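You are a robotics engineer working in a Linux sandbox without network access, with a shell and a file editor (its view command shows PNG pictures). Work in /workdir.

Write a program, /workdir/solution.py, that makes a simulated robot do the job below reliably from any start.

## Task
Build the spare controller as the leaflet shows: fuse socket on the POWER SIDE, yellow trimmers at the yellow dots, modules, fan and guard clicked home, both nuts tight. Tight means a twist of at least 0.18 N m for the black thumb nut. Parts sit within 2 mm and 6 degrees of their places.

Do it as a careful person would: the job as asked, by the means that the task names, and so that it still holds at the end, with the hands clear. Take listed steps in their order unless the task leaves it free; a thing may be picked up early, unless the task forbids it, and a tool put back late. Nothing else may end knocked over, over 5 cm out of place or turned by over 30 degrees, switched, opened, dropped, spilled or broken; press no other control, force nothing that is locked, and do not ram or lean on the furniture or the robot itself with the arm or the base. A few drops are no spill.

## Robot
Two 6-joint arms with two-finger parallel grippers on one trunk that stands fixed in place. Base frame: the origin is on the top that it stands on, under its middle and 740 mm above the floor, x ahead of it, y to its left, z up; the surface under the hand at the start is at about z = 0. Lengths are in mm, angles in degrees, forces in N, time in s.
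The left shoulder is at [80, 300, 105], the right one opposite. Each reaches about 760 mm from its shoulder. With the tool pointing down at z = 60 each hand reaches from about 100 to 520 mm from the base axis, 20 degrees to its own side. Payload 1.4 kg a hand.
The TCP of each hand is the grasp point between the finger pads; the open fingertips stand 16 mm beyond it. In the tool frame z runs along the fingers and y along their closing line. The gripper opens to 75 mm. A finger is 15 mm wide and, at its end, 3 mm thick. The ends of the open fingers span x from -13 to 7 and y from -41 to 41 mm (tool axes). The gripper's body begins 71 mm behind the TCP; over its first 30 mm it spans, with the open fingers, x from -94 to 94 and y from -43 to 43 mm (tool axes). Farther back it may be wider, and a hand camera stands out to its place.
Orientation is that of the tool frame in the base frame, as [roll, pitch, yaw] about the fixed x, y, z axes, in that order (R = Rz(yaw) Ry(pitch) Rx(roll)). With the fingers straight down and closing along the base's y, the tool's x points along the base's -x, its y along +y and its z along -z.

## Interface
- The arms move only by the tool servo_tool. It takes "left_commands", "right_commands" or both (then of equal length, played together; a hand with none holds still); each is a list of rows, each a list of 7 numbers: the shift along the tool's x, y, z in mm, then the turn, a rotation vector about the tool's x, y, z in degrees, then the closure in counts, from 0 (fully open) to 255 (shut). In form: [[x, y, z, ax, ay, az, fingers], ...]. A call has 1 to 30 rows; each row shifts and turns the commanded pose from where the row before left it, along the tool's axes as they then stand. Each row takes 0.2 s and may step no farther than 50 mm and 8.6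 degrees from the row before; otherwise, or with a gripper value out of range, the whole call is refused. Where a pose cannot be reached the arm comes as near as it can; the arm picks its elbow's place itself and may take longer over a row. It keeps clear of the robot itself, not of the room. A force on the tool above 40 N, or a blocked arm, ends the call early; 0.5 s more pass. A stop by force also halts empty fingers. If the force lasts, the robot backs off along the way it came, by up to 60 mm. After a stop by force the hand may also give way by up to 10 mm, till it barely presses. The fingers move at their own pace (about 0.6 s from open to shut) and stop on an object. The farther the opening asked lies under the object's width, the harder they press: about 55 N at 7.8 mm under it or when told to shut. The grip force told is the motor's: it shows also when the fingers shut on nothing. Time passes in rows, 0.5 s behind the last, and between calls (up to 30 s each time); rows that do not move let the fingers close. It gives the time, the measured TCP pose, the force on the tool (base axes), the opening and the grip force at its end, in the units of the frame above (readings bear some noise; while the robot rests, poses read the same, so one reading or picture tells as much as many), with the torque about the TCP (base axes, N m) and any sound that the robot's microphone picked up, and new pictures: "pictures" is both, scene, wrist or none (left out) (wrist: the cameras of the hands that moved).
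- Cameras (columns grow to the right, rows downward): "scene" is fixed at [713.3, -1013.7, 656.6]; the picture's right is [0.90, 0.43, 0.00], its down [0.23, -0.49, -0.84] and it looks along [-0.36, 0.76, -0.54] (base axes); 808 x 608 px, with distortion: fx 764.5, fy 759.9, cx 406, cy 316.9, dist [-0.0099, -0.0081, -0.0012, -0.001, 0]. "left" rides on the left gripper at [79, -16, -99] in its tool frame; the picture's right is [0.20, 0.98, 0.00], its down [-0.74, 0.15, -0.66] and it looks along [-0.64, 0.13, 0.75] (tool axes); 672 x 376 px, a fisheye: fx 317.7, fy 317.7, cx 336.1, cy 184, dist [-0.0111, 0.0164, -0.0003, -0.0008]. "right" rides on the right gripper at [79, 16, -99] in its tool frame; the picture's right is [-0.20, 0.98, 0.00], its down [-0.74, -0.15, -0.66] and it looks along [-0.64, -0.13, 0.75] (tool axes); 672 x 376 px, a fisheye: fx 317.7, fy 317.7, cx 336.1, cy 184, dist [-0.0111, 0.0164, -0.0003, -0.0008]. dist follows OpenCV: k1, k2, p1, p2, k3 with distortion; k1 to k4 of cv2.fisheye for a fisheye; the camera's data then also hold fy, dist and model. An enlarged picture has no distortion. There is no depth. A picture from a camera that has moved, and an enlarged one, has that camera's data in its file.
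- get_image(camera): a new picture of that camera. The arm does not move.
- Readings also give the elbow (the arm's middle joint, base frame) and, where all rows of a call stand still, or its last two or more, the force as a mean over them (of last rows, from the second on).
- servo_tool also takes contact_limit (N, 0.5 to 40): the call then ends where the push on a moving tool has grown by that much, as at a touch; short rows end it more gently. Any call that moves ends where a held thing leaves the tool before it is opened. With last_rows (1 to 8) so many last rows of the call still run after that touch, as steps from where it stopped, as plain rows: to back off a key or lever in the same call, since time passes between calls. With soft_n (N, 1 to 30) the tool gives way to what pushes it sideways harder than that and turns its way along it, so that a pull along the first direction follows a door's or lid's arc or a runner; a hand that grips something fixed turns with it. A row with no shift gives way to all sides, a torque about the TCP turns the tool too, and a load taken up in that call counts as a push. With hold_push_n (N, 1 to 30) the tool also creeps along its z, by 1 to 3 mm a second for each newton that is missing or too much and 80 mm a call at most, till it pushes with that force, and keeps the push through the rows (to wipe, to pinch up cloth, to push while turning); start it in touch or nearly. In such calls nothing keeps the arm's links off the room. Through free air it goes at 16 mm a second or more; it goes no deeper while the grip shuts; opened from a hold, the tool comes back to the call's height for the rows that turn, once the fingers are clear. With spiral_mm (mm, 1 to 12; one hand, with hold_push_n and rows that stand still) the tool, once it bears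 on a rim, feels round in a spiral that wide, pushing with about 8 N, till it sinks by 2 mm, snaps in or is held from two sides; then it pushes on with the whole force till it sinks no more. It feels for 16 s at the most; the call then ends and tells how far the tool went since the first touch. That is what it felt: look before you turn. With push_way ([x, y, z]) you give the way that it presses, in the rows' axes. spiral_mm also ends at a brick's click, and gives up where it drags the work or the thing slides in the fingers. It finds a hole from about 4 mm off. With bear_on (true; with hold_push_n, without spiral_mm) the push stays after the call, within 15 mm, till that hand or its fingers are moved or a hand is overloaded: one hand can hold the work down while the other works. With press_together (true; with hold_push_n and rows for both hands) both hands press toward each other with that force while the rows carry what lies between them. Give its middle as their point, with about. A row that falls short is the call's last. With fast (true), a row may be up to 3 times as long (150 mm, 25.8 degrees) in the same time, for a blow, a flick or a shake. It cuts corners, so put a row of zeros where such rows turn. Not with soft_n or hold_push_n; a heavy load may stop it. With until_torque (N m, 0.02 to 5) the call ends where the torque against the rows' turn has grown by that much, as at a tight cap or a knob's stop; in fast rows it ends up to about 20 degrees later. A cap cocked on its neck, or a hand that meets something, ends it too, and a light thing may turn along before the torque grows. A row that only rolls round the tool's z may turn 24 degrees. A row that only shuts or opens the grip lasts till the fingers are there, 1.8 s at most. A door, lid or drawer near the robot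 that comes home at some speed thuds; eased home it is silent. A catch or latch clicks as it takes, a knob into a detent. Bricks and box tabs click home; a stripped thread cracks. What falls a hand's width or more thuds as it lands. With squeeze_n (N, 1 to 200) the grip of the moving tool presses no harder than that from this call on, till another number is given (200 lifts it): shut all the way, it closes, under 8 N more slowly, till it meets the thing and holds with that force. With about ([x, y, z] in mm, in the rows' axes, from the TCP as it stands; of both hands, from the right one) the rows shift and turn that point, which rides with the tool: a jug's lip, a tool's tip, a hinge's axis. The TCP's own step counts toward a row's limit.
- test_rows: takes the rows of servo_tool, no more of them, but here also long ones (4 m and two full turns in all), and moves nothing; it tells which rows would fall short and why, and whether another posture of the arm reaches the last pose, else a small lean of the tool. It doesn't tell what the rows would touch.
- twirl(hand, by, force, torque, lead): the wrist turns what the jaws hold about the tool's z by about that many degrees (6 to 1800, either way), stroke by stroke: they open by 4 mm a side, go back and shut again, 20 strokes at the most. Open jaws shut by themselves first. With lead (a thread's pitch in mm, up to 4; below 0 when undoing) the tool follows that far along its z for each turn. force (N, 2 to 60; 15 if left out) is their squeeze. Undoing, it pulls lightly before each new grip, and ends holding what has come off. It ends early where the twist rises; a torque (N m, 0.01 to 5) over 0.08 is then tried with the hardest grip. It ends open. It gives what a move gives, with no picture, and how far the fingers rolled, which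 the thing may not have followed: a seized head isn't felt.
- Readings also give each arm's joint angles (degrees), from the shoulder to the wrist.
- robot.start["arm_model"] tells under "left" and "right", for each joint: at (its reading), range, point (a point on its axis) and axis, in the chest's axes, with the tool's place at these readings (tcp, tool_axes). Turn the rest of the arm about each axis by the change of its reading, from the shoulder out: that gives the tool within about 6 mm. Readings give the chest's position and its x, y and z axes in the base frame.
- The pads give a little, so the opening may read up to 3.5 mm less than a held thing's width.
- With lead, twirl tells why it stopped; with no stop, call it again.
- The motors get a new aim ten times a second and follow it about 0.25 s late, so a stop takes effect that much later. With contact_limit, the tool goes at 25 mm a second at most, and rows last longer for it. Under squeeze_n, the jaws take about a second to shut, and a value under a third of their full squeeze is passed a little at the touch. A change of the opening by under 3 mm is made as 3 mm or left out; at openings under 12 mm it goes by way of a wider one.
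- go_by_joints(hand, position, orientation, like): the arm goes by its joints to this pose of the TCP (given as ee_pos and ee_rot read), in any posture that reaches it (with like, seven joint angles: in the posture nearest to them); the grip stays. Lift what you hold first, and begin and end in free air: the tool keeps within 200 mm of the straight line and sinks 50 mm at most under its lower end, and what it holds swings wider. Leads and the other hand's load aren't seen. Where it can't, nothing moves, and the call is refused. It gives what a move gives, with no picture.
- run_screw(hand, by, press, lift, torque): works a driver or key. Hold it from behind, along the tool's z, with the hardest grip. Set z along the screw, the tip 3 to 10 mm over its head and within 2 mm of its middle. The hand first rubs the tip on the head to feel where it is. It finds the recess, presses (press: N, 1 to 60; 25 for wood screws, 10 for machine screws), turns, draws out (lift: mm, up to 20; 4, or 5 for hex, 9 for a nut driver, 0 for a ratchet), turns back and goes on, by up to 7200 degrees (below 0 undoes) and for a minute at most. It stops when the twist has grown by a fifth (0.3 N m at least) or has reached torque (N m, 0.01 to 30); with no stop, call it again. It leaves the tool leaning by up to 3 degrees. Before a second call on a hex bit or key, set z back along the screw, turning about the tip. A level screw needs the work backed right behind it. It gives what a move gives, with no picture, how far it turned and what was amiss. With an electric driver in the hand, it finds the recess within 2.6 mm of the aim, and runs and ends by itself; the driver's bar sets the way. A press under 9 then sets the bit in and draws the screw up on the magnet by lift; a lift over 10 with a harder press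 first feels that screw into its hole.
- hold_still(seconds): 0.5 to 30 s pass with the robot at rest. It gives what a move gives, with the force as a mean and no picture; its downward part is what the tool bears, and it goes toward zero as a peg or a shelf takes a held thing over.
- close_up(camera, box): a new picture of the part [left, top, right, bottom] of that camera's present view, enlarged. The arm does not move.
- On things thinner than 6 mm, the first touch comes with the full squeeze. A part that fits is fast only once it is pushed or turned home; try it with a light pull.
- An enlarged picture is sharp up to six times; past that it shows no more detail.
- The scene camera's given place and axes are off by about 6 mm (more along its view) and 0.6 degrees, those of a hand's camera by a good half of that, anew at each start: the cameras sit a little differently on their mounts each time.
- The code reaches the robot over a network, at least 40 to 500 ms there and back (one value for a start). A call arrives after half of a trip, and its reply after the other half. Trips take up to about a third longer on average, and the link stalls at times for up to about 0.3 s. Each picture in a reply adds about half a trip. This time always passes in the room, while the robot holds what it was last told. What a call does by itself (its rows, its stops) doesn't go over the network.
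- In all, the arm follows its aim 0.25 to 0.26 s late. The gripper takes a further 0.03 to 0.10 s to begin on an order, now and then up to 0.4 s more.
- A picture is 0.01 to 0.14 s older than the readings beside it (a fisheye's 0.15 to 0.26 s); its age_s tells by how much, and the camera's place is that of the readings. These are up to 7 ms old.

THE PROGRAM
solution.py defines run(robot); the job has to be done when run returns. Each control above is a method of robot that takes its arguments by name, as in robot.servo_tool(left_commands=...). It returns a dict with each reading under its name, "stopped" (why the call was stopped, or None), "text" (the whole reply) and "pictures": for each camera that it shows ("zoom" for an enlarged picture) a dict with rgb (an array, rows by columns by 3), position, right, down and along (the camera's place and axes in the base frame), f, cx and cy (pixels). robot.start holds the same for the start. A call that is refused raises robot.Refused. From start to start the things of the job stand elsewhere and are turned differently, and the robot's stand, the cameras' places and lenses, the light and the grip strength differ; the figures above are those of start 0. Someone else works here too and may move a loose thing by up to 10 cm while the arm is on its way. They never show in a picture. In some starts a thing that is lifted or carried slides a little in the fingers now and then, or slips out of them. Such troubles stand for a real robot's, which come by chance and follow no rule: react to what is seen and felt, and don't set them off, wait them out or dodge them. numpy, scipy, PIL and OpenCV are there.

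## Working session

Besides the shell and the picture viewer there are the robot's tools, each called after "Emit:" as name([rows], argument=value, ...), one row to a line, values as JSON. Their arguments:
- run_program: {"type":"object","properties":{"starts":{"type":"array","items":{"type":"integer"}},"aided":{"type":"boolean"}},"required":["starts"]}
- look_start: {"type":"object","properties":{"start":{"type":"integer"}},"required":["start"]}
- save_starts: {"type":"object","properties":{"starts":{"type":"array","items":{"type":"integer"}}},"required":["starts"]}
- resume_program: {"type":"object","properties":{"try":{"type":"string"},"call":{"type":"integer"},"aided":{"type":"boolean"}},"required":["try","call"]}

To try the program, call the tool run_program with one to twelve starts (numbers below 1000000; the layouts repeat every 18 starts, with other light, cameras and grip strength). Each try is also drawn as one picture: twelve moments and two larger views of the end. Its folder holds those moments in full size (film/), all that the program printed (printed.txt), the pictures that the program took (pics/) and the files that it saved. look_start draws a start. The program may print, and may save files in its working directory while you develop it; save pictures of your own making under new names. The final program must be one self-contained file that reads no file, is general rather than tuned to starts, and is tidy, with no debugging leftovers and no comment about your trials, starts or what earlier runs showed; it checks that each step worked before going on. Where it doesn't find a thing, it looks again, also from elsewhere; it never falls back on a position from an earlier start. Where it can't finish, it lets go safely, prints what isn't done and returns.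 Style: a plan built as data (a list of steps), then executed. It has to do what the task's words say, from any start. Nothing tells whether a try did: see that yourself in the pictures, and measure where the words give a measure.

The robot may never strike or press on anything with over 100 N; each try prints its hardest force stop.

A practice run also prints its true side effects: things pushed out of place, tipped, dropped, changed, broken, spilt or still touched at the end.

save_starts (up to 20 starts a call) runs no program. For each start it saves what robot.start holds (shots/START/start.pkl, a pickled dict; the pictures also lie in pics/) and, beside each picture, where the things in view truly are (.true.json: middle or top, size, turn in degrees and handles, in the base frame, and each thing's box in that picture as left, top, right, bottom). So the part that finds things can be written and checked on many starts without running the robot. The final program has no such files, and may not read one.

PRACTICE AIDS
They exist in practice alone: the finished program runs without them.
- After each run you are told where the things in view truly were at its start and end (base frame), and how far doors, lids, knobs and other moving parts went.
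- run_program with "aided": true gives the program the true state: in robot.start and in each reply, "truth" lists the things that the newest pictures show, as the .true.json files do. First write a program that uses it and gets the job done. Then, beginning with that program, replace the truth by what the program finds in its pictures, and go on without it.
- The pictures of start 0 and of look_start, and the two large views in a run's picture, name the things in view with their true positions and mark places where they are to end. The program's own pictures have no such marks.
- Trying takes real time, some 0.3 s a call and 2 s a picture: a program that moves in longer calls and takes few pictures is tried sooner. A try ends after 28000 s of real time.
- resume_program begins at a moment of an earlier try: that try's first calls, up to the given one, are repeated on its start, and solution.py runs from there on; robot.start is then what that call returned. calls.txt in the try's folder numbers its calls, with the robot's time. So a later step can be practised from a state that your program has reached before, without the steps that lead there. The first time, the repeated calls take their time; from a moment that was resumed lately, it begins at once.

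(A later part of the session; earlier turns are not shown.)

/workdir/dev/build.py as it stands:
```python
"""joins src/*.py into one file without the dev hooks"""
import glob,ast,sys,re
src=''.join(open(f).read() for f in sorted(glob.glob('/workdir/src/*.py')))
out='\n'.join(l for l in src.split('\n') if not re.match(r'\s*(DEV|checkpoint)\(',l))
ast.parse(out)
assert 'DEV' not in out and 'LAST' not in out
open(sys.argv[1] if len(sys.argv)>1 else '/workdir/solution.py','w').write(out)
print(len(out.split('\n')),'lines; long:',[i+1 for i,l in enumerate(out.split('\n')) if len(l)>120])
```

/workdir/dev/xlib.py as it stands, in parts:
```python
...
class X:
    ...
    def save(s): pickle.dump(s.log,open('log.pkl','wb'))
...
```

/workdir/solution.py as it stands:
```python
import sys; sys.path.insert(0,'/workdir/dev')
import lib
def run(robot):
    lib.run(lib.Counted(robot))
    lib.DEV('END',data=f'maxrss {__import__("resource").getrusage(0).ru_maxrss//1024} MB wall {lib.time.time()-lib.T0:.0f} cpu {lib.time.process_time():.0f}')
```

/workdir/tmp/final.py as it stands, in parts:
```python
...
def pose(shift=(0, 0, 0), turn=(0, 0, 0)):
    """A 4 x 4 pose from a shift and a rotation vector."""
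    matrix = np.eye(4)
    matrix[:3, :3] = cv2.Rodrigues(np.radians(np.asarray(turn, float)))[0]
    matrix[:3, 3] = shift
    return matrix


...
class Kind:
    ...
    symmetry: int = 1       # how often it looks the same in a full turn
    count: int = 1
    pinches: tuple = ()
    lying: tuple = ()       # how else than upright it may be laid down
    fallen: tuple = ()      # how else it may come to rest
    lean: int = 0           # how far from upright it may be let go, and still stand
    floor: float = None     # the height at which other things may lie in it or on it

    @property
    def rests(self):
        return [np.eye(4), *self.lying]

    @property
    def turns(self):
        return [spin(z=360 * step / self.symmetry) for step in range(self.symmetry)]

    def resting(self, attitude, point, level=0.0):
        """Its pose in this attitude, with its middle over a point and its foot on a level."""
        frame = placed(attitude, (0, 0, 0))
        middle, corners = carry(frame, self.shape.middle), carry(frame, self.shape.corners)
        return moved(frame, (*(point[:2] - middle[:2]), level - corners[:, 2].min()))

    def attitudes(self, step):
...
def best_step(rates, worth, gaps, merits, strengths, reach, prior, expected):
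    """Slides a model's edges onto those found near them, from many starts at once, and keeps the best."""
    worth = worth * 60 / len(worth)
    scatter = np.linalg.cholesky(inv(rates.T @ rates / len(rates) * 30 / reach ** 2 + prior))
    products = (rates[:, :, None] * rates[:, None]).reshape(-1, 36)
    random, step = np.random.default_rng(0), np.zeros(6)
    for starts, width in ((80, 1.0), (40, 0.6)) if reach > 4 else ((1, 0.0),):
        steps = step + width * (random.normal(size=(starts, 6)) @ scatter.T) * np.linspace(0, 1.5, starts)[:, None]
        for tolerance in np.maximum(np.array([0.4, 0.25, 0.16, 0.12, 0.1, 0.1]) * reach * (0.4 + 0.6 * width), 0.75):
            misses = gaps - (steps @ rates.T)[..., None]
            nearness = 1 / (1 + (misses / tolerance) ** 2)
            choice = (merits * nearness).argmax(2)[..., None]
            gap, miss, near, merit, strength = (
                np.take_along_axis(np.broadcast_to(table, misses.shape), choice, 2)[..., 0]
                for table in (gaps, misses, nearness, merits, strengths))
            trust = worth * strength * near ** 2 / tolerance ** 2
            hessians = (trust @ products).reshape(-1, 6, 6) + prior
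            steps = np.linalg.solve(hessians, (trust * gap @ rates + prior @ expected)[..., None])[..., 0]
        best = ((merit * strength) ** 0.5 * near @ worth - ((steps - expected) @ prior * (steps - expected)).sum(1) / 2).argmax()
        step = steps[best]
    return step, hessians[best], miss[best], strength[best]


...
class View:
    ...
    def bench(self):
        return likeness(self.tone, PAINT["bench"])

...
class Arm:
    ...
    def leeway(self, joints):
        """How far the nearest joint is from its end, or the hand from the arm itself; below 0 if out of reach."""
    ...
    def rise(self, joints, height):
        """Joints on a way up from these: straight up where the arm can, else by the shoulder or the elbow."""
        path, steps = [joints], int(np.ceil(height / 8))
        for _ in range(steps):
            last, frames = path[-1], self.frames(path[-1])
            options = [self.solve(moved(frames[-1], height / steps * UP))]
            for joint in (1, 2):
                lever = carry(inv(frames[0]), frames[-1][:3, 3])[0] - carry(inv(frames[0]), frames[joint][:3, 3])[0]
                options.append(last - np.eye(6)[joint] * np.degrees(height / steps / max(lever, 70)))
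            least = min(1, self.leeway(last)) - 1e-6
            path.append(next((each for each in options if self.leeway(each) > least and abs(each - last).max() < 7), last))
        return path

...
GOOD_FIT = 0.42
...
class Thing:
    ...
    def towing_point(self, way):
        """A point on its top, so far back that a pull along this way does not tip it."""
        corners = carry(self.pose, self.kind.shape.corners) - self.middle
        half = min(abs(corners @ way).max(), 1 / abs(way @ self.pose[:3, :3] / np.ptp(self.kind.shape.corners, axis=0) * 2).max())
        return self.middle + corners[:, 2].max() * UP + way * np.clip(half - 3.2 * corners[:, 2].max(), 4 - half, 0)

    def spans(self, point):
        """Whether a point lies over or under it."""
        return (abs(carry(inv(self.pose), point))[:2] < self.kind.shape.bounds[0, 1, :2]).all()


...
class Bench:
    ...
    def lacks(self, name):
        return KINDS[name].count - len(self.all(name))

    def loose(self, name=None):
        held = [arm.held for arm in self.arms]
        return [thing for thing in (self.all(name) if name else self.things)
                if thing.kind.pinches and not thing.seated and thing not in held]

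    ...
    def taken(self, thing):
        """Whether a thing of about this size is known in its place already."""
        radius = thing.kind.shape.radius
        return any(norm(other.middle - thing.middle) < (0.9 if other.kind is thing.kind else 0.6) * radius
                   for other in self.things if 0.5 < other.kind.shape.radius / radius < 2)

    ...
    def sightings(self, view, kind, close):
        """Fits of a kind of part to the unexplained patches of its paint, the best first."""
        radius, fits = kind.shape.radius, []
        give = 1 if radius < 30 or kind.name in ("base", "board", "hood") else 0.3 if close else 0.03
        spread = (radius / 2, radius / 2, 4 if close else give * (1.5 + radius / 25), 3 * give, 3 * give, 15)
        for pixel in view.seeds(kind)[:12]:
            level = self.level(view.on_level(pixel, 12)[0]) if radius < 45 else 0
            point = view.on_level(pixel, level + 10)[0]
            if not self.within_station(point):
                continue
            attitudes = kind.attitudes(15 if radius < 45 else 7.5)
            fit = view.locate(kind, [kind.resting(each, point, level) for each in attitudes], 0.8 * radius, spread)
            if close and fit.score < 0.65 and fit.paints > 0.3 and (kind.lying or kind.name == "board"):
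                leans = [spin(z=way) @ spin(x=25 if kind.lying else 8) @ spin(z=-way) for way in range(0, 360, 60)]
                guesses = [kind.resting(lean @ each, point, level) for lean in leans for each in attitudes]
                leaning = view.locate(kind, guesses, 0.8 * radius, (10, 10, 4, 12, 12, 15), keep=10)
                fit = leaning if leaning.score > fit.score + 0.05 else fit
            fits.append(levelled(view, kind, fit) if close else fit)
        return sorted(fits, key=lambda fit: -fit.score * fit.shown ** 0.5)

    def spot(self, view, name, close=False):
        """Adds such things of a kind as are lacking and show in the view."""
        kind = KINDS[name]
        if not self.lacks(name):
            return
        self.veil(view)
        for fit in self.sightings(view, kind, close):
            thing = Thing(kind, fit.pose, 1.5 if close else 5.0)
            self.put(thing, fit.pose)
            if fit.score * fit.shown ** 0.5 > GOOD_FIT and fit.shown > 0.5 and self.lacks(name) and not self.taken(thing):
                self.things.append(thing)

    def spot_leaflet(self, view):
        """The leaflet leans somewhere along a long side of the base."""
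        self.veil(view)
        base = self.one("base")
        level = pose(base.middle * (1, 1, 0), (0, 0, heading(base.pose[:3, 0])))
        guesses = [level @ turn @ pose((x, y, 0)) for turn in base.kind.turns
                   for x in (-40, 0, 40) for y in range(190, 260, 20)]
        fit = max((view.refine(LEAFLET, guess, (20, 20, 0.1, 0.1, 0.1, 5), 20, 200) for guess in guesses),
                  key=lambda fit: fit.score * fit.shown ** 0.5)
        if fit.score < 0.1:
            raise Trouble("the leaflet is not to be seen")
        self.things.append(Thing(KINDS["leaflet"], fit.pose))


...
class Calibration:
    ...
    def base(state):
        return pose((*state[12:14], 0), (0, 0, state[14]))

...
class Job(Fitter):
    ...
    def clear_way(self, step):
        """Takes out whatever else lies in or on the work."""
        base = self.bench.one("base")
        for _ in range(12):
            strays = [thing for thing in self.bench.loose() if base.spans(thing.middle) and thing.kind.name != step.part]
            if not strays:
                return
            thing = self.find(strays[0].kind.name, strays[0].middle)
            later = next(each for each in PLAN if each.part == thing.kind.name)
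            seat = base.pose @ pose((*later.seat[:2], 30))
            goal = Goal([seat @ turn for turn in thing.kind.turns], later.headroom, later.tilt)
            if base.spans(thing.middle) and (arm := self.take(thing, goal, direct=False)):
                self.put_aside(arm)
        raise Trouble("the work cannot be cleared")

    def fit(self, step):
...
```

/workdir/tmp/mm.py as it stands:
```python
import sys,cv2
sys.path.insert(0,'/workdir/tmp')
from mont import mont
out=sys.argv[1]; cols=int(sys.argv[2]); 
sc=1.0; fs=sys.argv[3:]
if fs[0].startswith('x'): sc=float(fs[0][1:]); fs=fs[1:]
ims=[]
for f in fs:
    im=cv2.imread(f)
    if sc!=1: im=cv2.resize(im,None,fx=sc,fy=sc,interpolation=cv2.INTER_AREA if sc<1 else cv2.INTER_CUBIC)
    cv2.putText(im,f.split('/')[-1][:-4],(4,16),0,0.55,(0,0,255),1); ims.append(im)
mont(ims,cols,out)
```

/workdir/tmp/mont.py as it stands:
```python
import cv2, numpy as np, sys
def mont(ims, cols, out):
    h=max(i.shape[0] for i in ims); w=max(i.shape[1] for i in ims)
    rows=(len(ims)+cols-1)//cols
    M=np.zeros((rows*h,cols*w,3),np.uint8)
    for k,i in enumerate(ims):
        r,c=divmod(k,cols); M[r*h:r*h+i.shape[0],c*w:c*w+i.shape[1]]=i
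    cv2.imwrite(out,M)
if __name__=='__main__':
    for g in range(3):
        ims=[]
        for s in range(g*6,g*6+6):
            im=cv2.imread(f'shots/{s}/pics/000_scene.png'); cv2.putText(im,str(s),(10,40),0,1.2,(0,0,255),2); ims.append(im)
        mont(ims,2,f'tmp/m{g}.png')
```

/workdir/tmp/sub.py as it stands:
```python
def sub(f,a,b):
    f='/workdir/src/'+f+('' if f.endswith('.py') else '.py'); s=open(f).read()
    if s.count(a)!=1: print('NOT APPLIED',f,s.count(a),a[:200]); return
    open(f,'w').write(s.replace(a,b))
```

```bash
cd /workdir/tmp; cat > e8.py <<'E'
from sub import sub
sub('d_view','''        best = ((merit * strength) ** 0.5 * near @ worth - ((steps - expected) @ prior * (steps - expected)).sum(1) / 2).argmax()
''','''        strain = ((steps - expected) @ prior * (steps - expected)).sum(1) / 2
        best = ((merit * strength) ** 0.5 * near @ worth - strain).argmax()
''')
sub('e_arm','''            path.append(next((each for each in options if self.leeway(each) > least and abs(each - last).max() < 7), last))
''','''            able = (each for each in options if self.leeway(each) > least and abs(each - last).max() < 7)
            path.append(next(able, last))
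''')
sub('f_bench','''        half = min(abs(corners @ way).max(), 1 / abs(way @ self.pose[:3, :3] / np.ptp(self.kind.shape.corners, axis=0) * 2).max())
''','''        halves = np.ptp(self.kind.shape.corners, axis=0) / 2
        half = min(abs(corners @ way).max(), 1 / abs(way @ self.pose[:3, :3] / halves).max())
''')
sub('f_bench','''            if fit.score * fit.shown ** 0.5 > GOOD_FIT and fit.shown > 0.5 and self.lacks(name) and not self.taken(thing):
''','''            if fit.evidence > GOOD_FIT and fit.shown > 0.5 and self.lacks(name) and not self.taken(thing):
''')
sub('f_bench','''key=lambda fit: -fit.score * fit.shown ** 0.5)''','''key=lambda fit: -fit.evidence)''')
sub('f_bench','''                  key=lambda fit: fit.score * fit.shown ** 0.5)''','''                  key=lambda fit: fit.evidence)''')
sub('d_view','''    @property
    def merit(self):''','''    @property
    def evidence(self):
        """Its score, less for what is hidden of it."""
        return self.score * self.shown ** 0.5

    @property
    def merit(self):''')
sub('m_job','''            strays = [thing for thing in self.bench.loose() if base.spans(thing.middle) and thing.kind.name != step.part]
''','''            strays = [each for each in self.bench.loose() if base.spans(each.middle) and each.kind.name != step.part]
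''')
E
python e8.py; cd ..; python dev/build.py tmp/final.py
```

```text
2291 lines; long: []
```

Emit:
run_program(starts=[54,55,56,57,58,59,60,61,66,67,68,70])

```text
start 54: the program ran to its end; ended at 2031 s after 566 calls; force stops 0; side effects: none; picture: runs/044_start54/film.png
truly, at the start (base frame, mm): circuit board middle [185.0, -197.0, 10.0], turned 51.0 degrees; blue hood middle [299.0, 84.0, 23.0], turned 129.0 degrees; motor driver middle [565.0, -261.0, 8.0], turned 27.0 degrees; motor driver middle [651.0, -318.0, 8.0], turned 49.0 degrees; motor driver middle [757.0, -340.0, 8.0], turned -166.0 degrees; motor driver middle [428.0, -218.0, 12.0], turned -117.0 degrees; motor driver middle [378.0, -226.0, 12.0], turned -53.0 degrees; red fuse middle [318.0, -395.0, 4.0], turned 168.0 degrees; terminal block middle [402.0, -76.0, 7.0], turned -18.0 degrees; radio module middle [385.0, -460.0, 8.0], turned 175.0 degrees; black fan middle [570.0, -146.0, 10.0], turned 113.0 degrees; white fan guard middle [644.0, -247.0, 5.0], turned 147.0 degrees; black thumb nut middle [465.0, -36.0, 8.0], turned -20.0 degrees; black thumb nut middle [393.0, -315.0, 8.0], turned 164.0 degrees; leaflet middle [611.0, 45.0, 133.0], turned -45.0 degrees; l-shaped letter middle [718.0, -562.0, 9.0], turned 125.0 degrees
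truly, at the end (base frame, mm): circuit board middle [384.0, -181.0, 20.0], turned -45.0 degrees; blue hood middle [299.0, 84.0, 23.0], turned 129.0 degrees; motor driver middle [385.0, -143.0, 24.0], turned -45.0 degrees; motor driver middle [422.0, -180.0, 24.0], turned -45.0 degrees; motor driver middle [718.0, -377.0, 10.0], turned -139.0 degrees; motor driver middle [367.0, -125.0, 24.0], turned -45.0 degrees; motor driver middle [404.0, -161.0, 24.0], turned -45.0 degrees; red fuse middle [318.0, -395.0, 4.0], turned 168.0 degrees; terminal block middle [402.0, -76.0, 7.0], turned -18.0 degrees; radio module middle [385.0, -460.0, 8.0], turned 175.0 degrees; black fan middle [570.0, -146.0, 10.0], turned 113.0 degrees; white fan guard middle [644.0, -247.0, 5.0], turned 147.0 degrees; black thumb nut middle [465.0, -36.0, 8.0], turned -20.0 degrees; black thumb nut middle [393.0, -315.0, 8.0], turned 164.0 degrees; leaflet middle [-192.0, 558.0, 133.0], turned -45.0 degrees; blue motor plate middle [-211.0, 298.0, 6.0], turned -49.0 degrees
board: the fingers missed the driver
board: the right arm was stopped: stopped in row 10 (right hand): the held thing left the tool; the commanded pose is now the measured one
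board: the board is not where it was
driver 5: the driver cannot be taken hold of
driver 5: the driver cannot be taken hold of
driver 5: the driver cannot be taken hold of
driver 5: the driver cannot be taken hold of
driver 5: the driver cannot be taken hold of
driver 5: the driver cannot be taken hold of
driver 5: the driver cannot be taken hold of
driver 5: the driver cannot be taken hold of
driver 5: the driver cannot be taken hold of
driver 5: the driver cannot be taken hold of
Not done: driver 5, radio, terminal block, fuse, hood, fan, guard, nut 1, nut 2

start 55: the program ran to its end; ended at 3328 s after 1125 calls; force stops 0; side effects: none; picture: runs/044_start55/film.png
truly, at the start (base frame, mm): circuit board middle [121.0, 44.0, 16.0], turned 129.0 degrees; blue hood middle [340.0, 220.0, 23.0], turned 20.0 degrees; motor driver middle [229.0, -155.0, 8.0], turned -111.0 degrees; motor driver middle [701.0, -306.0, 8.0], turned -30.0 degrees; motor driver middle [691.0, -411.0, 8.0], turned -97.0 degrees; motor driver middle [438.0, -394.0, 8.0], turned 47.0 degrees; motor driver middle [379.0, -267.0, 8.0], turned -31.0 degrees; red fuse middle [522.0, -237.0, 4.0], turned -82.0 degrees; terminal block middle [357.0, -172.0, 11.0], turned -19.0 degrees; radio module middle [591.0, -540.0, 8.0], turned 141.0 degrees; black fan middle [622.0, -205.0, 10.0], turned 105.0 degrees; white fan guard middle [762.0, -269.0, 5.0], turned 64.0 degrees; black thumb nut middle [451.0, -105.0, 8.0], turned 85.0 degrees; black thumb nut middle [468.0, -41.0, 8.0], turned -59.0 degrees; leaflet middle [611.0, 45.0, 133.0], turned -45.0 degrees; l-shaped letter middle [718.0, -562.0, 9.0], turned 125.0 degrees
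truly, at the end (base frame, mm): circuit board middle [385.0, -180.0, 20.0], turned -45.0 degrees; blue hood middle [385.0, -180.0, 38.0], turned -46.0 degrees; motor driver middle [422.0, -179.0, 24.0], turned -45.0 degrees; motor driver middle [441.0, -198.0, 24.0], turned -45.0 degrees; red fuse middle [329.0, -170.0, 23.0], turned 135.0 degrees; terminal block middle [360.0, -204.0, 23.0], turned -45.0 degrees; black fan middle [385.0, -180.0, 61.0], turned 44.0 degrees; white fan guard middle [385.0, -180.0, 69.0], turned -136.0 degrees; black thumb nut middle [433.0, -228.0, 58.0], turned -121.0 degrees; black thumb nut middle [337.0, -132.0, 58.0], turned 50.0 degrees; leaflet middle [-192.0, 558.0, 133.0], turned -45.0 degrees; stepper motor middle [-123.0, 228.0, 36.0], turned 55.0 degrees
The controller is built.

start 56: the program did not end by itself; ended at 55 s after 28 calls; force stops 0; side effects: none; picture: runs/044_start56/film.png
truly, at the start (base frame, mm): circuit board middle [143.0, -91.0, 16.0], turned 161.0 degrees; blue hood middle [296.0, 50.0, 23.0], turned -52.0 degrees; motor driver middle [429.0, -450.0, 8.0], turned 23.0 degrees; motor driver middle [671.0, -261.0, 8.0], turned 119.0 degrees; motor driver middle [651.0, -349.0, 8.0], turned -81.0 degrees; motor driver middle [306.0, -196.0, 8.0], turned -9.0 degrees; motor driver middle [345.0, -298.0, 8.0], turned 34.0 degrees; red fuse middle [506.0, -180.0, 4.0], turned 121.0 degrees; terminal block middle [290.0, -271.0, 7.0], turned 2.0 degrees; radio module middle [511.0, -587.0, 8.0], turned 111.0 degrees; black fan middle [635.0, -211.0, 10.0], turned -153.0 degrees; white fan guard middle [682.0, -441.0, 5.0], turned -52.0 degrees; black thumb nut middle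 [419.0, -53.0, 8.0], turned -29.0 degrees; black thumb nut middle [577.0, -123.0, 8.0], turned 17.0 degrees; leaflet middle [617.0, 36.0, 133.0], turned -46.0 degrees; l-shaped letter middle [718.0, -562.0, 9.0], turned 125.0 degrees
truly, at the end (base frame, mm): circuit board middle [143.0, -91.0, 16.0], turned 161.0 degrees; blue hood middle [296.0, 50.0, 23.0], turned -52.0 degrees; motor driver middle [429.0, -450.0, 8.0], turned 23.0 degrees; motor driver middle [671.0, -261.0, 8.0], turned 119.0 degrees; motor driver middle [651.0, -349.0, 8.0], turned -81.0 degrees; motor driver middle [306.0, -196.0, 8.0], turned -9.0 degrees; motor driver middle [345.0, -298.0, 8.0], turned 34.0 degrees; red fuse middle [506.0, -180.0, 4.0], turned 121.0 degrees; terminal block middle [290.0, -271.0, 7.0], turned 2.0 degrees; radio module middle [511.0, -587.0, 8.0], turned 111.0 degrees; black fan middle [635.0, -211.0, 10.0], turned -153.0 degrees; white fan guard middle [682.0, -441.0, 5.0], turned -52.0 degrees; black thumb nut middle [419.0, -53.0, 8.0], turned -29.0 degrees; black thumb nut middle [577.0, -123.0, 8.0], turned 17.0 degrees; leaflet middle [617.0, 36.0, 133.0], turned -46.0 degrees; stepper motor middle [-123.0, 228.0, 36.0], turned 55.0 degrees

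start 57: the program ran to its end; ended at 3355 s after 1057 calls; force stops 0; side effects: none; picture: runs/044_start57/film.png
truly, at the start (base frame, mm): circuit board middle [105.0, 568.0, 10.0], turned -6.0 degrees; blue hood middle [404.0, 720.0, 23.0], turned -71.0 degrees; motor driver middle [164.0, 317.0, 8.0], turned 135.0 degrees; motor driver middle [445.0, 112.0, 8.0], turned -136.0 degrees; motor driver middle [479.0, 258.0, 8.0], turned -130.0 degrees; motor driver middle [137.0, 254.0, 8.0], turned 169.0 degrees; red fuse middle [134.0, 428.0, 4.0], turned 90.0 degrees; terminal block middle [309.0, 381.0, 16.0], turned 76.0 degrees; radio module middle [182.0, 239.0, 8.0], turned -28.0 degrees; black fan middle [432.0, 337.0, 10.0], turned 70.0 degrees; white fan guard middle [389.0, 193.0, 5.0], turned 84.0 degrees; black thumb nut middle [433.0, 526.0, 8.0], turned -2.0 degrees; black thumb nut middle [429.0, 469.0, 8.0], turned 171.0 degrees; routed sign board middle [295.0, -400.0, 9.0], turned -90.0 degrees; o-shaped letter middle [430.0, -135.0, 9.0], turned -70.0 degrees; e-shaped letter middle [345.0, -135.0, 9.0], turned -115.0 degrees
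truly, at the end (base frame, mm): circuit board middle [294.0, 449.0, 20.0], turned -90.0 degrees; blue hood middle [294.0, 450.0, 38.0], turned -90.0 degrees; motor driver middle [321.0, 423.0, 24.0], turned -90.0 degrees; motor driver middle [321.0, 475.0, 24.0], turned -90.0 degrees; motor driver middle [321.0, 449.0, 24.0], turned -90.0 degrees; terminal block middle [259.0, 449.0, 23.0], turned -90.0 degrees; black fan middle [294.0, 450.0, 61.0], turned 90.0 degrees; white fan guard middle [294.0, 450.0, 69.0], turned -179.0 degrees; black thumb nut middle [295.0, 518.0, 58.0], turned -180.0 degrees; black thumb nut middle [295.0, 382.0, 58.0], turned -34.0 degrees
The controller is built.

start 58: the program did not end by itself; ended at 16 s after 14 calls; force stops 0; side effects: none; picture: runs/044_start58/film.png
truly, at the start (base frame, mm): circuit board middle [188.0, 641.0, 17.0], turned -11.0 degrees; blue hood middle [478.0, 805.0, 23.0], turned -124.0 degrees; motor driver middle [468.0, 49.0, 8.0], turned 97.0 degrees; motor driver middle [395.0, 161.0, 8.0], turned 31.0 degrees; motor driver middle [459.0, 431.0, 8.0], turned 134.0 degrees; motor driver middle [451.0, 149.0, 8.0], turned -44.0 degrees; motor driver middle [266.0, 443.0, 14.0], turned -23.0 degrees; red fuse middle [177.0, 248.0, 4.0], turned 36.0 degrees; terminal block middle [406.0, 415.0, 7.0], turned 132.0 degrees; radio module middle [150.0, 176.0, 8.0], turned 127.0 degrees; black fan middle [381.0, 252.0, 10.0], turned 121.0 degrees; white fan guard middle [489.0, 165.0, 5.0], turned -79.0 degrees; black thumb nut middle [342.0, 636.0, 8.0], turned 79.0 degrees; black thumb nut middle [448.0, 310.0, 8.0], turned -173.0 degrees; routed sign board middle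 [295.0, -400.0, 9.0], turned -90.0 degrees; o-shaped letter middle [430.0, -135.0, 9.0], turned -70.0 degrees
truly, at the end (base frame, mm): circuit board middle [188.0, 641.0, 17.0], turned -11.0 degrees; blue hood middle [478.0, 805.0, 23.0], turned -124.0 degrees; motor driver middle [468.0, 49.0, 8.0], turned 97.0 degrees; motor driver middle [395.0, 161.0, 8.0], turned 31.0 degrees; motor driver middle [459.0, 431.0, 8.0], turned 134.0 degrees; motor driver middle [451.0, 149.0, 8.0], turned -44.0 degrees; motor driver middle [266.0, 443.0, 14.0], turned -23.0 degrees; red fuse middle [177.0, 248.0, 4.0], turned 36.0 degrees; terminal block middle [406.0, 415.0, 7.0], turned 132.0 degrees; radio module middle [150.0, 176.0, 8.0], turned 127.0 degrees; black fan middle [381.0, 252.0, 10.0], turned 121.0 degrees; white fan guard middle [489.0, 165.0, 5.0], turned -79.0 degrees; black thumb nut middle [342.0, 636.0, 8.0], turned 79.0 degrees; black thumb nut middle [448.0, 310.0, 8.0], turned -173.0 degrees

start 59: the program ran to its end; ended at 3744 s after 1134 calls; force stops 0; side effects: none; picture: runs/044_start59/film.png
truly, at the start (base frame, mm): circuit board middle [264.0, 391.0, 16.0], turned 106.0 degrees; blue hood middle [475.0, 376.0, 23.0], turned 6.0 degrees; motor driver middle [126.0, -244.0, 8.0], turned -168.0 degrees; motor driver middle [192.0, 124.0, 8.0], turned -67.0 degrees; motor driver middle [574.0, -273.0, 8.0], turned -57.0 degrees; motor driver middle [145.0, -20.0, 8.0], turned -90.0 degrees; motor driver middle [570.0, -200.0, 8.0], turned -74.0 degrees; red fuse middle [204.0, -108.0, 4.0], turned 108.0 degrees; terminal block middle [309.0, -318.0, 7.0], turned -177.0 degrees; radio module middle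 [153.0, -183.0, 8.0], turned -106.0 degrees; black fan middle [453.0, -76.0, 10.0], turned -30.0 degrees; white fan guard middle [402.0, -179.0, 5.0], turned 89.0 degrees; black thumb nut middle [395.0, 165.0, 8.0], turned 166.0 degrees; black thumb nut middle [392.0, 74.0, 8.0], turned -78.0 degrees; t-shaped letter middle [345.0, -455.0, 9.0], turned 175.0 degrees; l-shaped letter middle [260.0, -455.0, 9.0], turned 80.0 degrees
truly, at the end (base frame, mm): circuit board middle [295.0, 50.0, 20.0], turned -90.0 degrees; blue hood middle [295.0, 49.0, 38.0], turned -90.0 degrees; terminal block middle [260.0, 50.0, 23.0], turned -90.0 degrees; black fan middle [295.0, 49.0, 61.0], turned 0.0 degrees; white fan guard middle [295.0, 49.0, 69.0], turned 180.0 degrees; black thumb nut middle [295.0, -18.0, 58.0], turned -93.0 degrees; black thumb nut middle [295.0, 118.0, 58.0], turned -162.0 degrees; orange cable clip middle [65.0, 695.0, 13.0], turned -90.0 degrees
board: the board is not where it was
driver 4: the driver has slipped
The controller is built.

start 60: the program did not end by itself; ended at 60 s after 29 calls; force stops 0; side effects: none; picture: runs/044_start60/film.png
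truly, at the start (base frame, mm): circuit board middle [159.0, 655.0, 10.0], turned -82.0 degrees; blue hood middle [414.0, 862.0, 23.0], turned 74.0 degrees; motor driver middle [419.0, 338.0, 8.0], turned 144.0 degrees; motor driver middle [378.0, 264.0, 8.0], turned -99.0 degrees; motor driver middle [383.0, 555.0, 8.0], turned -51.0 degrees; motor driver middle [280.0, 500.0, 12.0], turned 84.0 degrees; motor driver middle [373.0, 139.0, 8.0], turned -50.0 degrees; red fuse middle [104.0, 430.0, 4.0], turned 59.0 degrees; terminal block middle [465.0, 621.0, 7.0], turned -151.0 degrees; radio module middle [205.0, 180.0, 8.0], turned 169.0 degrees; black fan middle [376.0, 419.0, 10.0], turned -69.0 degrees; white fan guard middle [478.0, 200.0, 5.0], turned 88.0 degrees; black thumb nut middle [389.0, 613.0, 8.0], turned 41.0 degrees; black thumb nut middle [474.0, 510.0, 8.0], turned 98.0 degrees; routed sign board middle [295.0, -300.0, 9.0], turned -90.0 degrees; leaflet middle [599.0, -300.0, 133.0], turned -90.0 degrees
truly, at the end (base frame, mm): circuit board middle [159.0, 655.0, 10.0], turned -82.0 degrees; blue hood middle [414.0, 862.0, 23.0], turned 74.0 degrees; motor driver middle [419.0, 338.0, 8.0], turned 144.0 degrees; motor driver middle [378.0, 264.0, 8.0], turned -99.0 degrees; motor driver middle [383.0, 555.0, 8.0], turned -51.0 degrees; motor driver middle [280.0, 500.0, 12.0], turned 84.0 degrees; motor driver middle [373.0, 139.0, 8.0], turned -50.0 degrees; red fuse middle [104.0, 430.0, 4.0], turned 59.0 degrees; terminal block middle [465.0, 621.0, 7.0], turned -151.0 degrees; radio module middle [205.0, 180.0, 8.0], turned 169.0 degrees; black fan middle [376.0, 419.0, 10.0], turned -69.0 degrees; white fan guard middle [478.0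, 200.0, 5.0], turned 88.0 degrees; black thumb nut middle [389.0, 613.0, 8.0], turned 41.0 degrees; black thumb nut middle [474.0, 510.0, 8.0], turned 98.0 degrees; leaflet middle [614.0, 550.0, 133.0], turned -90.0 degrees

start 61: the program ran to its end; ended at 3225 s after 1014 calls; force stops 0; side effects: none; picture: runs/044_start61/film.png
truly, at the start (base frame, mm): circuit board middle [232.0, -125.0, 17.0], turned 49.0 degrees; blue hood middle [255.0, 108.0, 23.0], turned -36.0 degrees; motor driver middle [416.0, -381.0, 8.0], turned -131.0 degrees; motor driver middle [357.0, -47.0, 8.0], turned 162.0 degrees; motor driver middle [586.0, -513.0, 8.0], turned 84.0 degrees; motor driver middle [301.0, -241.0, 8.0], turned 32.0 degrees; motor driver middle [437.0, -274.0, 8.0], turned 153.0 degrees; red fuse middle [321.0, -370.0, 4.0], turned -21.0 degrees; terminal block middle [529.0, -529.0, 7.0], turned -142.0 degrees; radio module middle [632.0, -188.0, 8.0], turned -122.0 degrees; black fan middle [717.0, -217.0, 10.0], turned -34.0 degrees; white fan guard middle [719.0, -406.0, 5.0], turned -142.0 degrees; black thumb nut middle [427.0, 28.0, 8.0], turned 82.0 degrees; black thumb nut middle [548.0, -252.0, 8.0], turned 169.0 degrees; leaflet middle [611.0, 45.0, 133.0], turned -45.0 degrees; l-shaped letter middle [718.0, -562.0, 9.0], turned 125.0 degrees
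truly, at the end (base frame, mm): circuit board middle [385.0, -180.0, 20.0], turned -46.0 degrees; blue hood middle [385.0, -180.0, 38.0], turned 135.0 degrees; motor driver middle [368.0, -124.0, 24.0], turned -46.0 degrees; radio module middle [394.0, -235.0, 22.0], turned -45.0 degrees; black fan middle [385.0, -180.0, 61.0], turned -135.0 degrees; white fan guard middle [385.0, -180.0, 69.0], turned -135.0 degrees; black thumb nut middle [337.0, -132.0, 58.0], turned 96.0 degrees; black thumb nut middle [433.0, -228.0, 58.0], turned -178.0 degrees; leaflet middle [-192.0, 558.0, 133.0], turned -45.0 degrees; blue motor plate middle [-211.0, 298.0, 6.0], turned -49.0 degrees; stepper motor middle [-123.0, 228.0, 36.0], turned 55.0 degrees
driver 2: the right arm was stopped: stopped in row 19 (right hand): the held thing left the tool; the commanded pose is now the measured one
driver 2: the driver is not where it was
nut 2: the nut has slipped
The controller is built.

start 66: the program ran to its end; ended at 3315 s after 1123 calls; force stops 1, the hardest at 45 N; side effects: none; picture: runs/044_start66/film.png
truly, at the start (base frame, mm): circuit board middle [252.0, 606.0, 18.0], turned 7.0 degrees; blue hood middle [499.0, 682.0, 23.0], turned -29.0 degrees; motor driver middle [195.0, 345.0, 8.0], turned 52.0 degrees; motor driver middle [302.0, 310.0, 12.0], turned 105.0 degrees; motor driver middle [96.0, 64.0, 8.0], turned -122.0 degrees; motor driver middle [353.0, 446.0, 8.0], turned 108.0 degrees; motor driver middle [173.0, 418.0, 8.0], turned -108.0 degrees; red fuse middle [194.0, 82.0, 4.0], turned -74.0 degrees; terminal block middle [254.0, -35.0, 7.0], turned 125.0 degrees; radio module middle [143.0, 148.0, 8.0], turned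 -89.0 degrees; black fan middle [449.0, 199.0, 10.0], turned -21.0 degrees; white fan guard middle [431.0, 65.0, 5.0], turned -15.0 degrees; black thumb nut middle [452.0, 499.0, 8.0], turned -2.0 degrees; black thumb nut middle [409.0, 302.0, 8.0], turned 114.0 degrees; o-shaped letter middle [430.0, -235.0, 9.0], turned -70.0 degrees; e-shaped letter middle [345.0, -235.0, 9.0], turned -115.0 degrees
truly, at the end (base frame, mm): circuit board middle [294.0, 350.0, 20.0], turned -90.0 degrees; blue hood middle [295.0, 350.0, 38.0], turned -90.0 degrees; motor driver middle [321.0, 350.0, 24.0], turned -90.0 degrees; motor driver middle [321.0, 376.0, 24.0], turned -89.0 degrees; motor driver middle [321.0, 402.0, 24.0], turned -90.0 degrees; black fan middle [295.0, 350.0, 61.0], turned 0.0 degrees; white fan guard middle [295.0, 350.0, 69.0], turned 180.0 degrees; black thumb nut middle [295.0, 418.0, 58.0], turned -171.0 degrees; black thumb nut middle [295.0, 282.0, 58.0], turned -141.0 degrees
hood: the hood is not to be made out over the base
hood: the hood is not to be made out over the base
The controller is built.

start 67: the program ran to its end; ended at 3115 s after 984 calls; force stops 0; side effects: none; picture: runs/044_start67/film.png
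truly, at the start (base frame, mm): circuit board middle [163.0, -128.0, 10.0], turned -23.0 degrees; blue hood middle [286.0, 74.0, 23.0], turned 123.0 degrees; motor driver middle [262.0, -328.0, 8.0], turned 152.0 degrees; motor driver middle [462.0, -86.0, 8.0], turned -32.0 degrees; motor driver middle [408.0, -359.0, 8.0], turned -81.0 degrees; motor driver middle [397.0, -99.0, 8.0], turned 125.0 degrees; motor driver middle [290.0, -276.0, 8.0], turned 135.0 degrees; red fuse middle [488.0, -328.0, 19.0], turned -45.0 degrees; terminal block middle [493.0, -426.0, 7.0], turned 164.0 degrees; radio module middle [724.0, -370.0, 8.0], turned -13.0 degrees; black fan middle [590.0, -177.0, 10.0], turned -115.0 degrees; white fan guard middle [650.0, -296.0, 5.0], turned -22.0 degrees; black thumb nut middle [425.0, 36.0, 8.0], turned 66.0 degrees; black thumb nut middle [498.0, -166.0, 8.0], turned -4.0 degrees; leaflet middle [581.0, 73.0, 133.0], turned -45.0 degrees; l-shaped letter middle [718.0, -562.0, 9.0], turned 125.0 degrees
truly, at the end (base frame, mm): circuit board middle [386.0, -180.0, 20.0], turned -45.0 degrees; blue hood middle [385.0, -181.0, 38.0], turned 135.0 degrees; motor driver middle [387.0, -143.0, 24.0], turned -45.0 degrees; motor driver middle [424.0, -180.0, 24.0], turned -45.0 degrees; motor driver middle [369.0, -124.0, 24.0], turned -45.0 degrees; radio module middle [396.0, -235.0, 22.0], turned 135.0 degrees; black fan middle [385.0, -181.0, 61.0], turned 135.0 degrees; white fan guard middle [385.0, -181.0, 69.0], turned 45.0 degrees; black thumb nut middle [337.0, -132.0, 58.0], turned -172.0 degrees; black thumb nut middle [433.0, -228.0, 58.0], turned 147.0 degrees; leaflet middle [-192.0, 558.0, 133.0], turned -45.0 degrees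; blue motor plate middle [-211.0, 298.0, 6.0], turned -49.0 degrees; stepper motor middle [-123.0, 228.0, 36.0], turned 55.0 degrees
The controller is built.

start 68: the program ran to its end; ended at 3307 s after 1112 calls; force stops 0; side effects: none; picture: runs/044_start68/film.png
truly, at the start (base frame, mm): circuit board middle [103.0, -90.0, 17.0], turned -162.0 degrees; blue hood middle [260.0, 125.0, 23.0], turned -171.0 degrees; motor driver middle [362.0, -113.0, 8.0], turned -66.0 degrees; motor driver middle [501.0, -565.0, 8.0], turned -64.0 degrees; motor driver middle [403.0, -551.0, 8.0], turned -137.0 degrees; motor driver middle [448.0, -376.0, 8.0], turned -61.0 degrees; motor driver middle [694.0, -363.0, 8.0], turned -62.0 degrees; red fuse middle [273.0, -441.0, 4.0], turned -2.0 degrees; terminal block middle [542.0, -238.0, 7.0], turned -94.0 degrees; radio module middle [543.0, -650.0, 8.0], turned 176.0 degrees; black fan middle [621.0, -259.0, 10.0], turned 63.0 degrees; white fan guard middle [725.0, -443.0, 5.0], turned 79.0 degrees; black thumb nut middle [486.0, -215.0, 8.0], turned 41.0 degrees; black thumb nut middle [494.0, -307.0, 8.0], turned 121.0 degrees; leaflet middle [611.0, -26.0, 133.0], turned -45.0 degrees
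truly, at the end (base frame, mm): circuit board middle [385.0, -250.0, 20.0], turned -45.0 degrees; blue hood middle [384.0, -252.0, 38.0], turned 135.0 degrees; motor driver middle [368.0, -194.0, 24.0], turned -45.0 degrees; motor driver middle [404.0, -231.0, 24.0], turned -45.0 degrees; terminal block middle [360.0, -275.0, 23.0], turned 135.0 degrees; black fan middle [384.0, -252.0, 61.0], turned 45.0 degrees; white fan guard middle [384.0, -252.0, 69.0], turned 135.0 degrees; black thumb nut middle [337.0, -203.0, 58.0], turned 1.0 degrees; black thumb nut middle [433.0, -299.0, 58.0], turned 91.0 degrees
radio: the fingers missed the radio
The controller is built.

start 70: the program ran to its end; ended at 3083 s after 1049 calls; force stops 0; side effects: none; picture: runs/044_start70/film.png
truly, at the start (base frame, mm): circuit board middle [124.0, -101.0, 15.0], turned 154.0 degrees; blue hood middle [264.0, 109.0, 23.0], turned -53.0 degrees; motor driver middle [702.0, -310.0, 8.0], turned 20.0 degrees; motor driver middle [449.0, -88.0, 8.0], turned -73.0 degrees; motor driver middle [398.0, -245.0, 14.0], turned 114.0 degrees; motor driver middle [496.0, -485.0, 8.0], turned -99.0 degrees; motor driver middle [378.0, -359.0, 8.0], turned 102.0 degrees; red fuse middle [529.0, -194.0, 4.0], turned 109.0 degrees; terminal block middle [587.0, -174.0, 7.0], turned 27.0 degrees; radio module middle [430.0, -426.0, 8.0], turned -116.0 degrees; black fan middle [651.0, -252.0, 10.0], turned 22.0 degrees; white fan guard middle [759.0, -276.0, 5.0], turned -57.0 degrees; black thumb nut middle [375.0, -14.0, 8.0], turned 27.0 degrees; black thumb nut middle [504.0, -142.0, 8.0], turned 101.0 degrees; leaflet middle [606.0, 34.0, 133.0], turned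 -47.0 degrees; stepper motor middle [-123.0, 228.0, 36.0], turned 55.0 degrees
truly, at the end (base frame, mm): blue hood middle [386.0, -180.0, 38.0], turned -45.0 degrees; motor driver middle [422.0, -180.0, 24.0], turned -45.0 degrees; motor driver middle [367.0, -124.0, 24.0], turned -45.0 degrees; red fuse middle [328.0, -171.0, 24.0], turned 134.0 degrees; terminal block middle [360.0, -205.0, 23.0], turned -46.0 degrees; black fan middle [386.0, -180.0, 61.0], turned 45.0 degrees; white fan guard middle [386.0, -180.0, 69.0], turned 45.0 degrees; black thumb nut middle [337.0, -132.0, 58.0], turned -135.0 degrees; black thumb nut middle [433.0, -228.0, 58.0], turned -125.0 degrees; leaflet middle [-192.0, 558.0, 133.0], turned -45.0 degrees; blue motor plate middle [-211.0, 298.0, 6.0], turned -49.0 degrees; roller base middle [-375.0, 375.0, 51.0], turned -45.0 degrees; stepper motor middle [-123.0, 228.0, 36.0], turned 55.0 degrees
The controller is built.
```

```bash
cd /workdir/runs; awk '$1>=425 && $1<=512' 044_start54/log.txt | grep -v -E ' lag |spot (fan|guard|nut|tray|rail|radio|term|fuse)|  >' | cut -c1-150; ls 044_start54/v | tail -12 | tr '\n' ' '; ls 044_start54/c | tail -3; cat ../tmp/c3.py; sed -n '60,200p' ../dev/lib.py
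```

```text
426 hold driver 0.83x0.43/0.56 [ 0.98 -0.15 -1.53 -0.05 -1.03  1.26 12.9 ]
426 set down  [ 268.9 -284.5    0.4   -4.    42.1    1.3    0.     1. ]
429 hold driver 0.77x0.87/0.52 [-0.46 -0.19  0.19 -0.22  0.73 -0.12 12.9 ]
430 touch  [ 8.   -0.31  0.51  0.52  0.87  0.13 -0.19  0.9  -1.2  -0.2 ]
436 spot driver 0.82x0.88/1.00 [ 267.7 -282.3   12.1   -2.3]
436 survey  [ 269.  -283.1   12.5]
436 route driver right  [   1.     8.    14.     0.1  267.7 -282.3   12.1]
439 sight driver 0.83x0.73/1.00 [ 2.31 -0.83  0.89 -0.77 -0.35 -0.61]
441 at grip  [ 0.73 -0.28 -0.16 -0.15 -0.42 -0.16  0.55 -0.  ]
442 shut  [13.   14.    0.53 -0.15  0.54  0.05 -0.32 -0.26]
444 hold driver 0.81x0.68/0.81 [-0.23 -0.16  0.82  0.62  0.36 -0.05 13.  ]
444 CHECKPOINT driver 4 held  [wall 2454 cpu 379] t=1574
447 hold driver 0.85x0.74/0.81 [-0.47 -0.29  0.6  -0.41  0.62  0.39 13.  ]
448 sight board 0.88x0.88/0.63 [-0.27  0.38  0.48  0.01  0.03  0.  ]
448 line up  [ 1.4  3.1 32.4 -0.1 -0.1 -0.9]
450 hold driver 0.79x0.75/0.78 [-0.5   0.27  0.54  0.06  0.25 -0.09 13.  ]
451 sight board 0.85x0.87/0.74 [-0.25  0.71  0.22  0.06  0.02  0.09]
451 line up  [-0.26 -0.95  8.47 -0.44 -0.06 -0.22]
455 before  [ 0.08  0.09  9.86  0.06 -0.05  0.07]
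456 enter  [-0.4   0.07  0.59 -0.04 -0.05  0.07 -1.3  -0.4   1.4 ]
457 pushed  [-0.46  0.77 -2.74  0.65 -0.56  0.24 18.    2.4   1.3  14.5 ]
460 CHECKPOINT driver 4 offered  [wall 2506 cpu 385] t=1614
460 CHECKPOINT driver 4 done  [wall 2506 cpu 385] t=1614
463 spot driver 0.78x0.87/1.00 [ 749.4 -362.5    8.    -2.2]
463 survey  [ 744.8 -363.6    8.1]
463 drag driver right  [ -52.4 -109.9    0.    47.3  749.4 -362.5    8. ]
466 sight driver 0.87x0.86/0.94 [-0.01  0.84  0.02  1.39  0.15  0.26]
469 touched  [  4.6   0.3  -2.4   0.1  -1.5   0.2   1.2  -0.6   1.4  -5.6  63.   49.4  20.2   9.  100.7]
470 dragged  [ -51.  -106.6  -14.     0.3   -0.3    0.4  -52.4 -109.9    0.     3.    -0.9   -0.1]
474 survey  [ 697.  -472.4    8. ]
477 spot driver 0.80x0.87/1.00 [ 738.7 -381.5    8.    -2.6]
477 survey  [ 697.  -472.4    8. ]
480 spot driver 0.77x0.89/1.00 [ 738.1 -380.9    8.    -2.1]
480 survey  [ 738.7 -381.5    8. ]
480 drag driver right  [ -82.4  -84.5    0.    44.5  738.1 -380.9    8. ]
483 sight driver 0.78x0.80/0.91 [-0.11 -1.64 -0.42 -0.85 -0.85  0.09]
486 touched  [  5.1  -0.8  -2.6  -0.1  -1.5   0.1   1.5   0.3   2.5  -7.5  62.   50.9  20.6   8.6 100.4]
487 dragged  [-82.1 -82.7 -13.5   0.3  -0.    0.  -82.4 -84.5   0.    2.9  -0.4  -0.1]
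491 spot driver 0.90x0.75/0.80 [ 707.9 -396.2   10.5   -2.5]
491 survey  [ 655.7 -465.4    8. ]
494 spot driver 0.90x0.77/1.00 [ 707.1 -397.    10.4   -1.3]
494 survey  [ 655.7 -465.4    8. ]
497 spot driver 0.79x0.86/1.00 [ 707.2 -396.1   10.4    0.9]
497 survey  [ 707.1 -397.    10.4]
497 TROUBLE driver 5  the driver cannot be taken hold of @ persist>fit>fetch>take
504 spot driver 0.86x0.83/1.00 [ 707.9 -396.9   10.4   -2.5]
504 survey  [ 707.2 -396.1   10.4]
504 TROUBLE driver 5  the driver cannot be taken hold of @ persist>fit>fetch>take
511 spot driver 0.83x0.83/1.00 [ 707.7 -394.7   10.4    0.5]
511 survey  [ 707.9 -396.9   10.4]
511 TROUBLE driver 5  the driver cannot be taken hold of @ persist>fit>fetch>take
0525.pkl 0525_survey.jpg 0532.pkl 0532_survey.jpg 0539.pkl 0539_survey.jpg 0546.pkl 0546_survey.jpg 0553.pkl 0553_survey.jpg 0560.pkl 0560_survey.jpg 392.pkl
444.pkl
460.pkl
from c2 import *
job=restore('041_start23',1090); b=job.bench
for st in (PLAN[5],PLAN[6],PLAN[7],PLAN[8],PLAN[10],PLAN[12]):
    k=KINDS[st.part]; seat=b.one('base').pose@pose((*st.seat[:2],40)); goal=Goal([seat@u for u in k.turns],st.headroom,st.tilt)
    for rest in [*k.rests,*k.fallen]:
        t=Thing(k,k.resting(spin(z=50)@rest,np.array([150,34.])),1.5); b.things.append(t); print(rest[2,:3],end=' '); show(job,t,goal,True); b.things.remove(t)
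        def call(**k):
            r=f(**k); COUNT[0]+=1
            open('replies.txt','a').write(f'--- {COUNT[0]} {name} { {a:(b if not a.endswith("commands") else len(b)) for a,b in k.items()} }\n{r["text"]}\n')
            if name not in('close_up','get_image'):
                x=[l for l in r['text'].split('\n') if not re.match(r'(time_s|(left|right)_[a-z_ ]+:|chest|(left|right) joints allow|stops so far)',l) and l.strip()]
                if x or r['stopped']: DEV('   >',data=name+' '+' | '.join(x)[:330]+(f" STOPPED {r['stopped']}"[:150] if r['stopped'] else ''))
            return r
        return call
def trouble_text(e):
    import traceback
    if isinstance(e,Trouble): return str(e)[:200]+' @ '+'>'.join(f.name for f in traceback.extract_tb(e.__traceback__))
    return 'EXC '+''.join(traceback.format_exception(e))[-1500:]
def checkpoint(job,tag):
    for a in job.arms: a.reply={k:v for k,v in a.reply.items() if k!='pictures'}
    b=job.bench; seen,bare=b.seen,b.bare; b.seen,b.bare=np.packbits(seen),np.packbits(bare)
    j=job.journey
    if not any(a.held for a in job.arms): job.journey=None
    job.was_clicked=job.robot.clicked
    class P(pickle.Pickler):
        def persistent_id(s,o): return o.name if isinstance(o,Kind) else 'LINK' if isinstance(o,Link) else None
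    import gzip
    os.makedirs('c',exist_ok=True)
    with gzip.open(f'c/{COUNT[0]}.pkl','wb',1) as f: P(f).dump(job)
    b.seen,b.bare=seen,bare; job.journey=j
    DEV('CHECKPOINT '+tag,data=f"t={max(a.reply['time_s'] for a in job.arms):.0f}")
def restore(run,n,robot=None):
    import gzip
    link=Link(Counted(robot)) if robot else None
    class U(pickle.Unpickler):
        def persistent_load(s,p): return link if p=='LINK' else KINDS[p]
    f=f'/workdir/runs/{run}/c/{n}.pkl'
    job=U(gzip.open(f,'rb') if open(f,'rb').read(2)==b'\x1f\x8b' else open(f,'rb')).load(); b=job.bench; COUNT[0]=n
    b.seen,b.bare=[np.unpackbits(x).reshape(MAP_SIZE[::-1])>0 for x in(b.seen,b.bare)]; job.robot=link
    for a in job.arms: a.robot=link
    if link: link.clicked=getattr(job,'was_clicked',False)
    for k,v in dict(troubles=0,journey=None,offered=None).items():
        if not hasattr(job,k): setattr(job,k,v)
    if not hasattr(job,'scene'): job.scene=pickle.load(open('/workdir/shots/11/start.pkl','rb'))['pictures']['scene']
    return job
def steps_left(job):
    done={n:sum(t.seated for t in job.bench.all(n)) for n in KINDS}; out=[]
    for st in PLAN:
        if done[st.part]: done[st.part]-=1
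        else: out.append(st)
    return out
def go_on(job,upto=None):
    for st in steps_left(job)[:upto]:
        if not job.persist(st.title,job.fit,st): print('FAILED',st.title); return False
    return True
```

```bash
cd /workdir; cat tmp/c2.py; python tmp/mm.py tmp/a.png 3 runs/044_start54/v/0466_sight*.jpg runs/044_start54/v/0483_sight*.jpg runs/044_start54/v/0511_survey.jpg;  python -c "
from PIL import Image; im=Image.open('/workdir/tmp/a.png'); print(im.size); s=1400/im.size[0]; im.resize((1400,int(im.size[1]*s))).save('/workdir/tmp/a.png')"
```

```text
import sys; sys.path.insert(0,'/workdir/dev')
from lib import *
import lib
def show(job,t,goal,direct):
    b=job.bench; t0=time.time(); r=Route(b,t,goal,job.random,direct); t1=time.time(); p=r.pick(0); t2=time.time()
    print(t.kind.name,t.middle,f'{t1-t0:.1f}s {t2-t1:.1f}s',end=' ')
    if p: T=t.pose@p.approach; print('pick',round(lib.LAST[0],1),p.room.arm.name,p.gap,p.grip.width,tilt_of(T),p.room.arm.solve(T))
    else:
        d=r.drag(); print('drag %.1fs'%(time.time()-t2),d and (d.arm.name,d.shift,tilt_of(t.pose@d.approach),d.arm.solve(t.pose@d.approach),t.towing_point(d.shift/norm(d.shift))-t.middle))
    return r
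if __name__=='__main__':
    job=restore('041_start23',1090); b=job.bench
    t=b.one('fuse'); st=PLAN[8]; goal=job.goal(st)
    v,f=load_view('/workdir/runs/041_start23',1238); f=[x for x in f if x[0]=='fuse']; print(f[0][1])
    t.pose=f[0][1]; t.error=1.5
    r=show(job,t,goal,True)
    print([len(s) for s in r.stops], np.isfinite(r.values).reshape(2,-1,120).sum(2))
    tb=r.table(t.pose[None]); print(np.isfinite(tb[0]).reshape(2,-1,120).sum(2))
    print(np.array([g.clean for g in r.grips]).reshape(-1,120).sum(1))
    for s in r.stops:
        tb=r.table(s); ok=np.isfinite(tb).any((0,1)).reshape(-1,120)
        print('rest',s[0][2,:3]); 
        for row in ok: print(''.join('#' if x else '.' for x in row))
(2016, 672)
```

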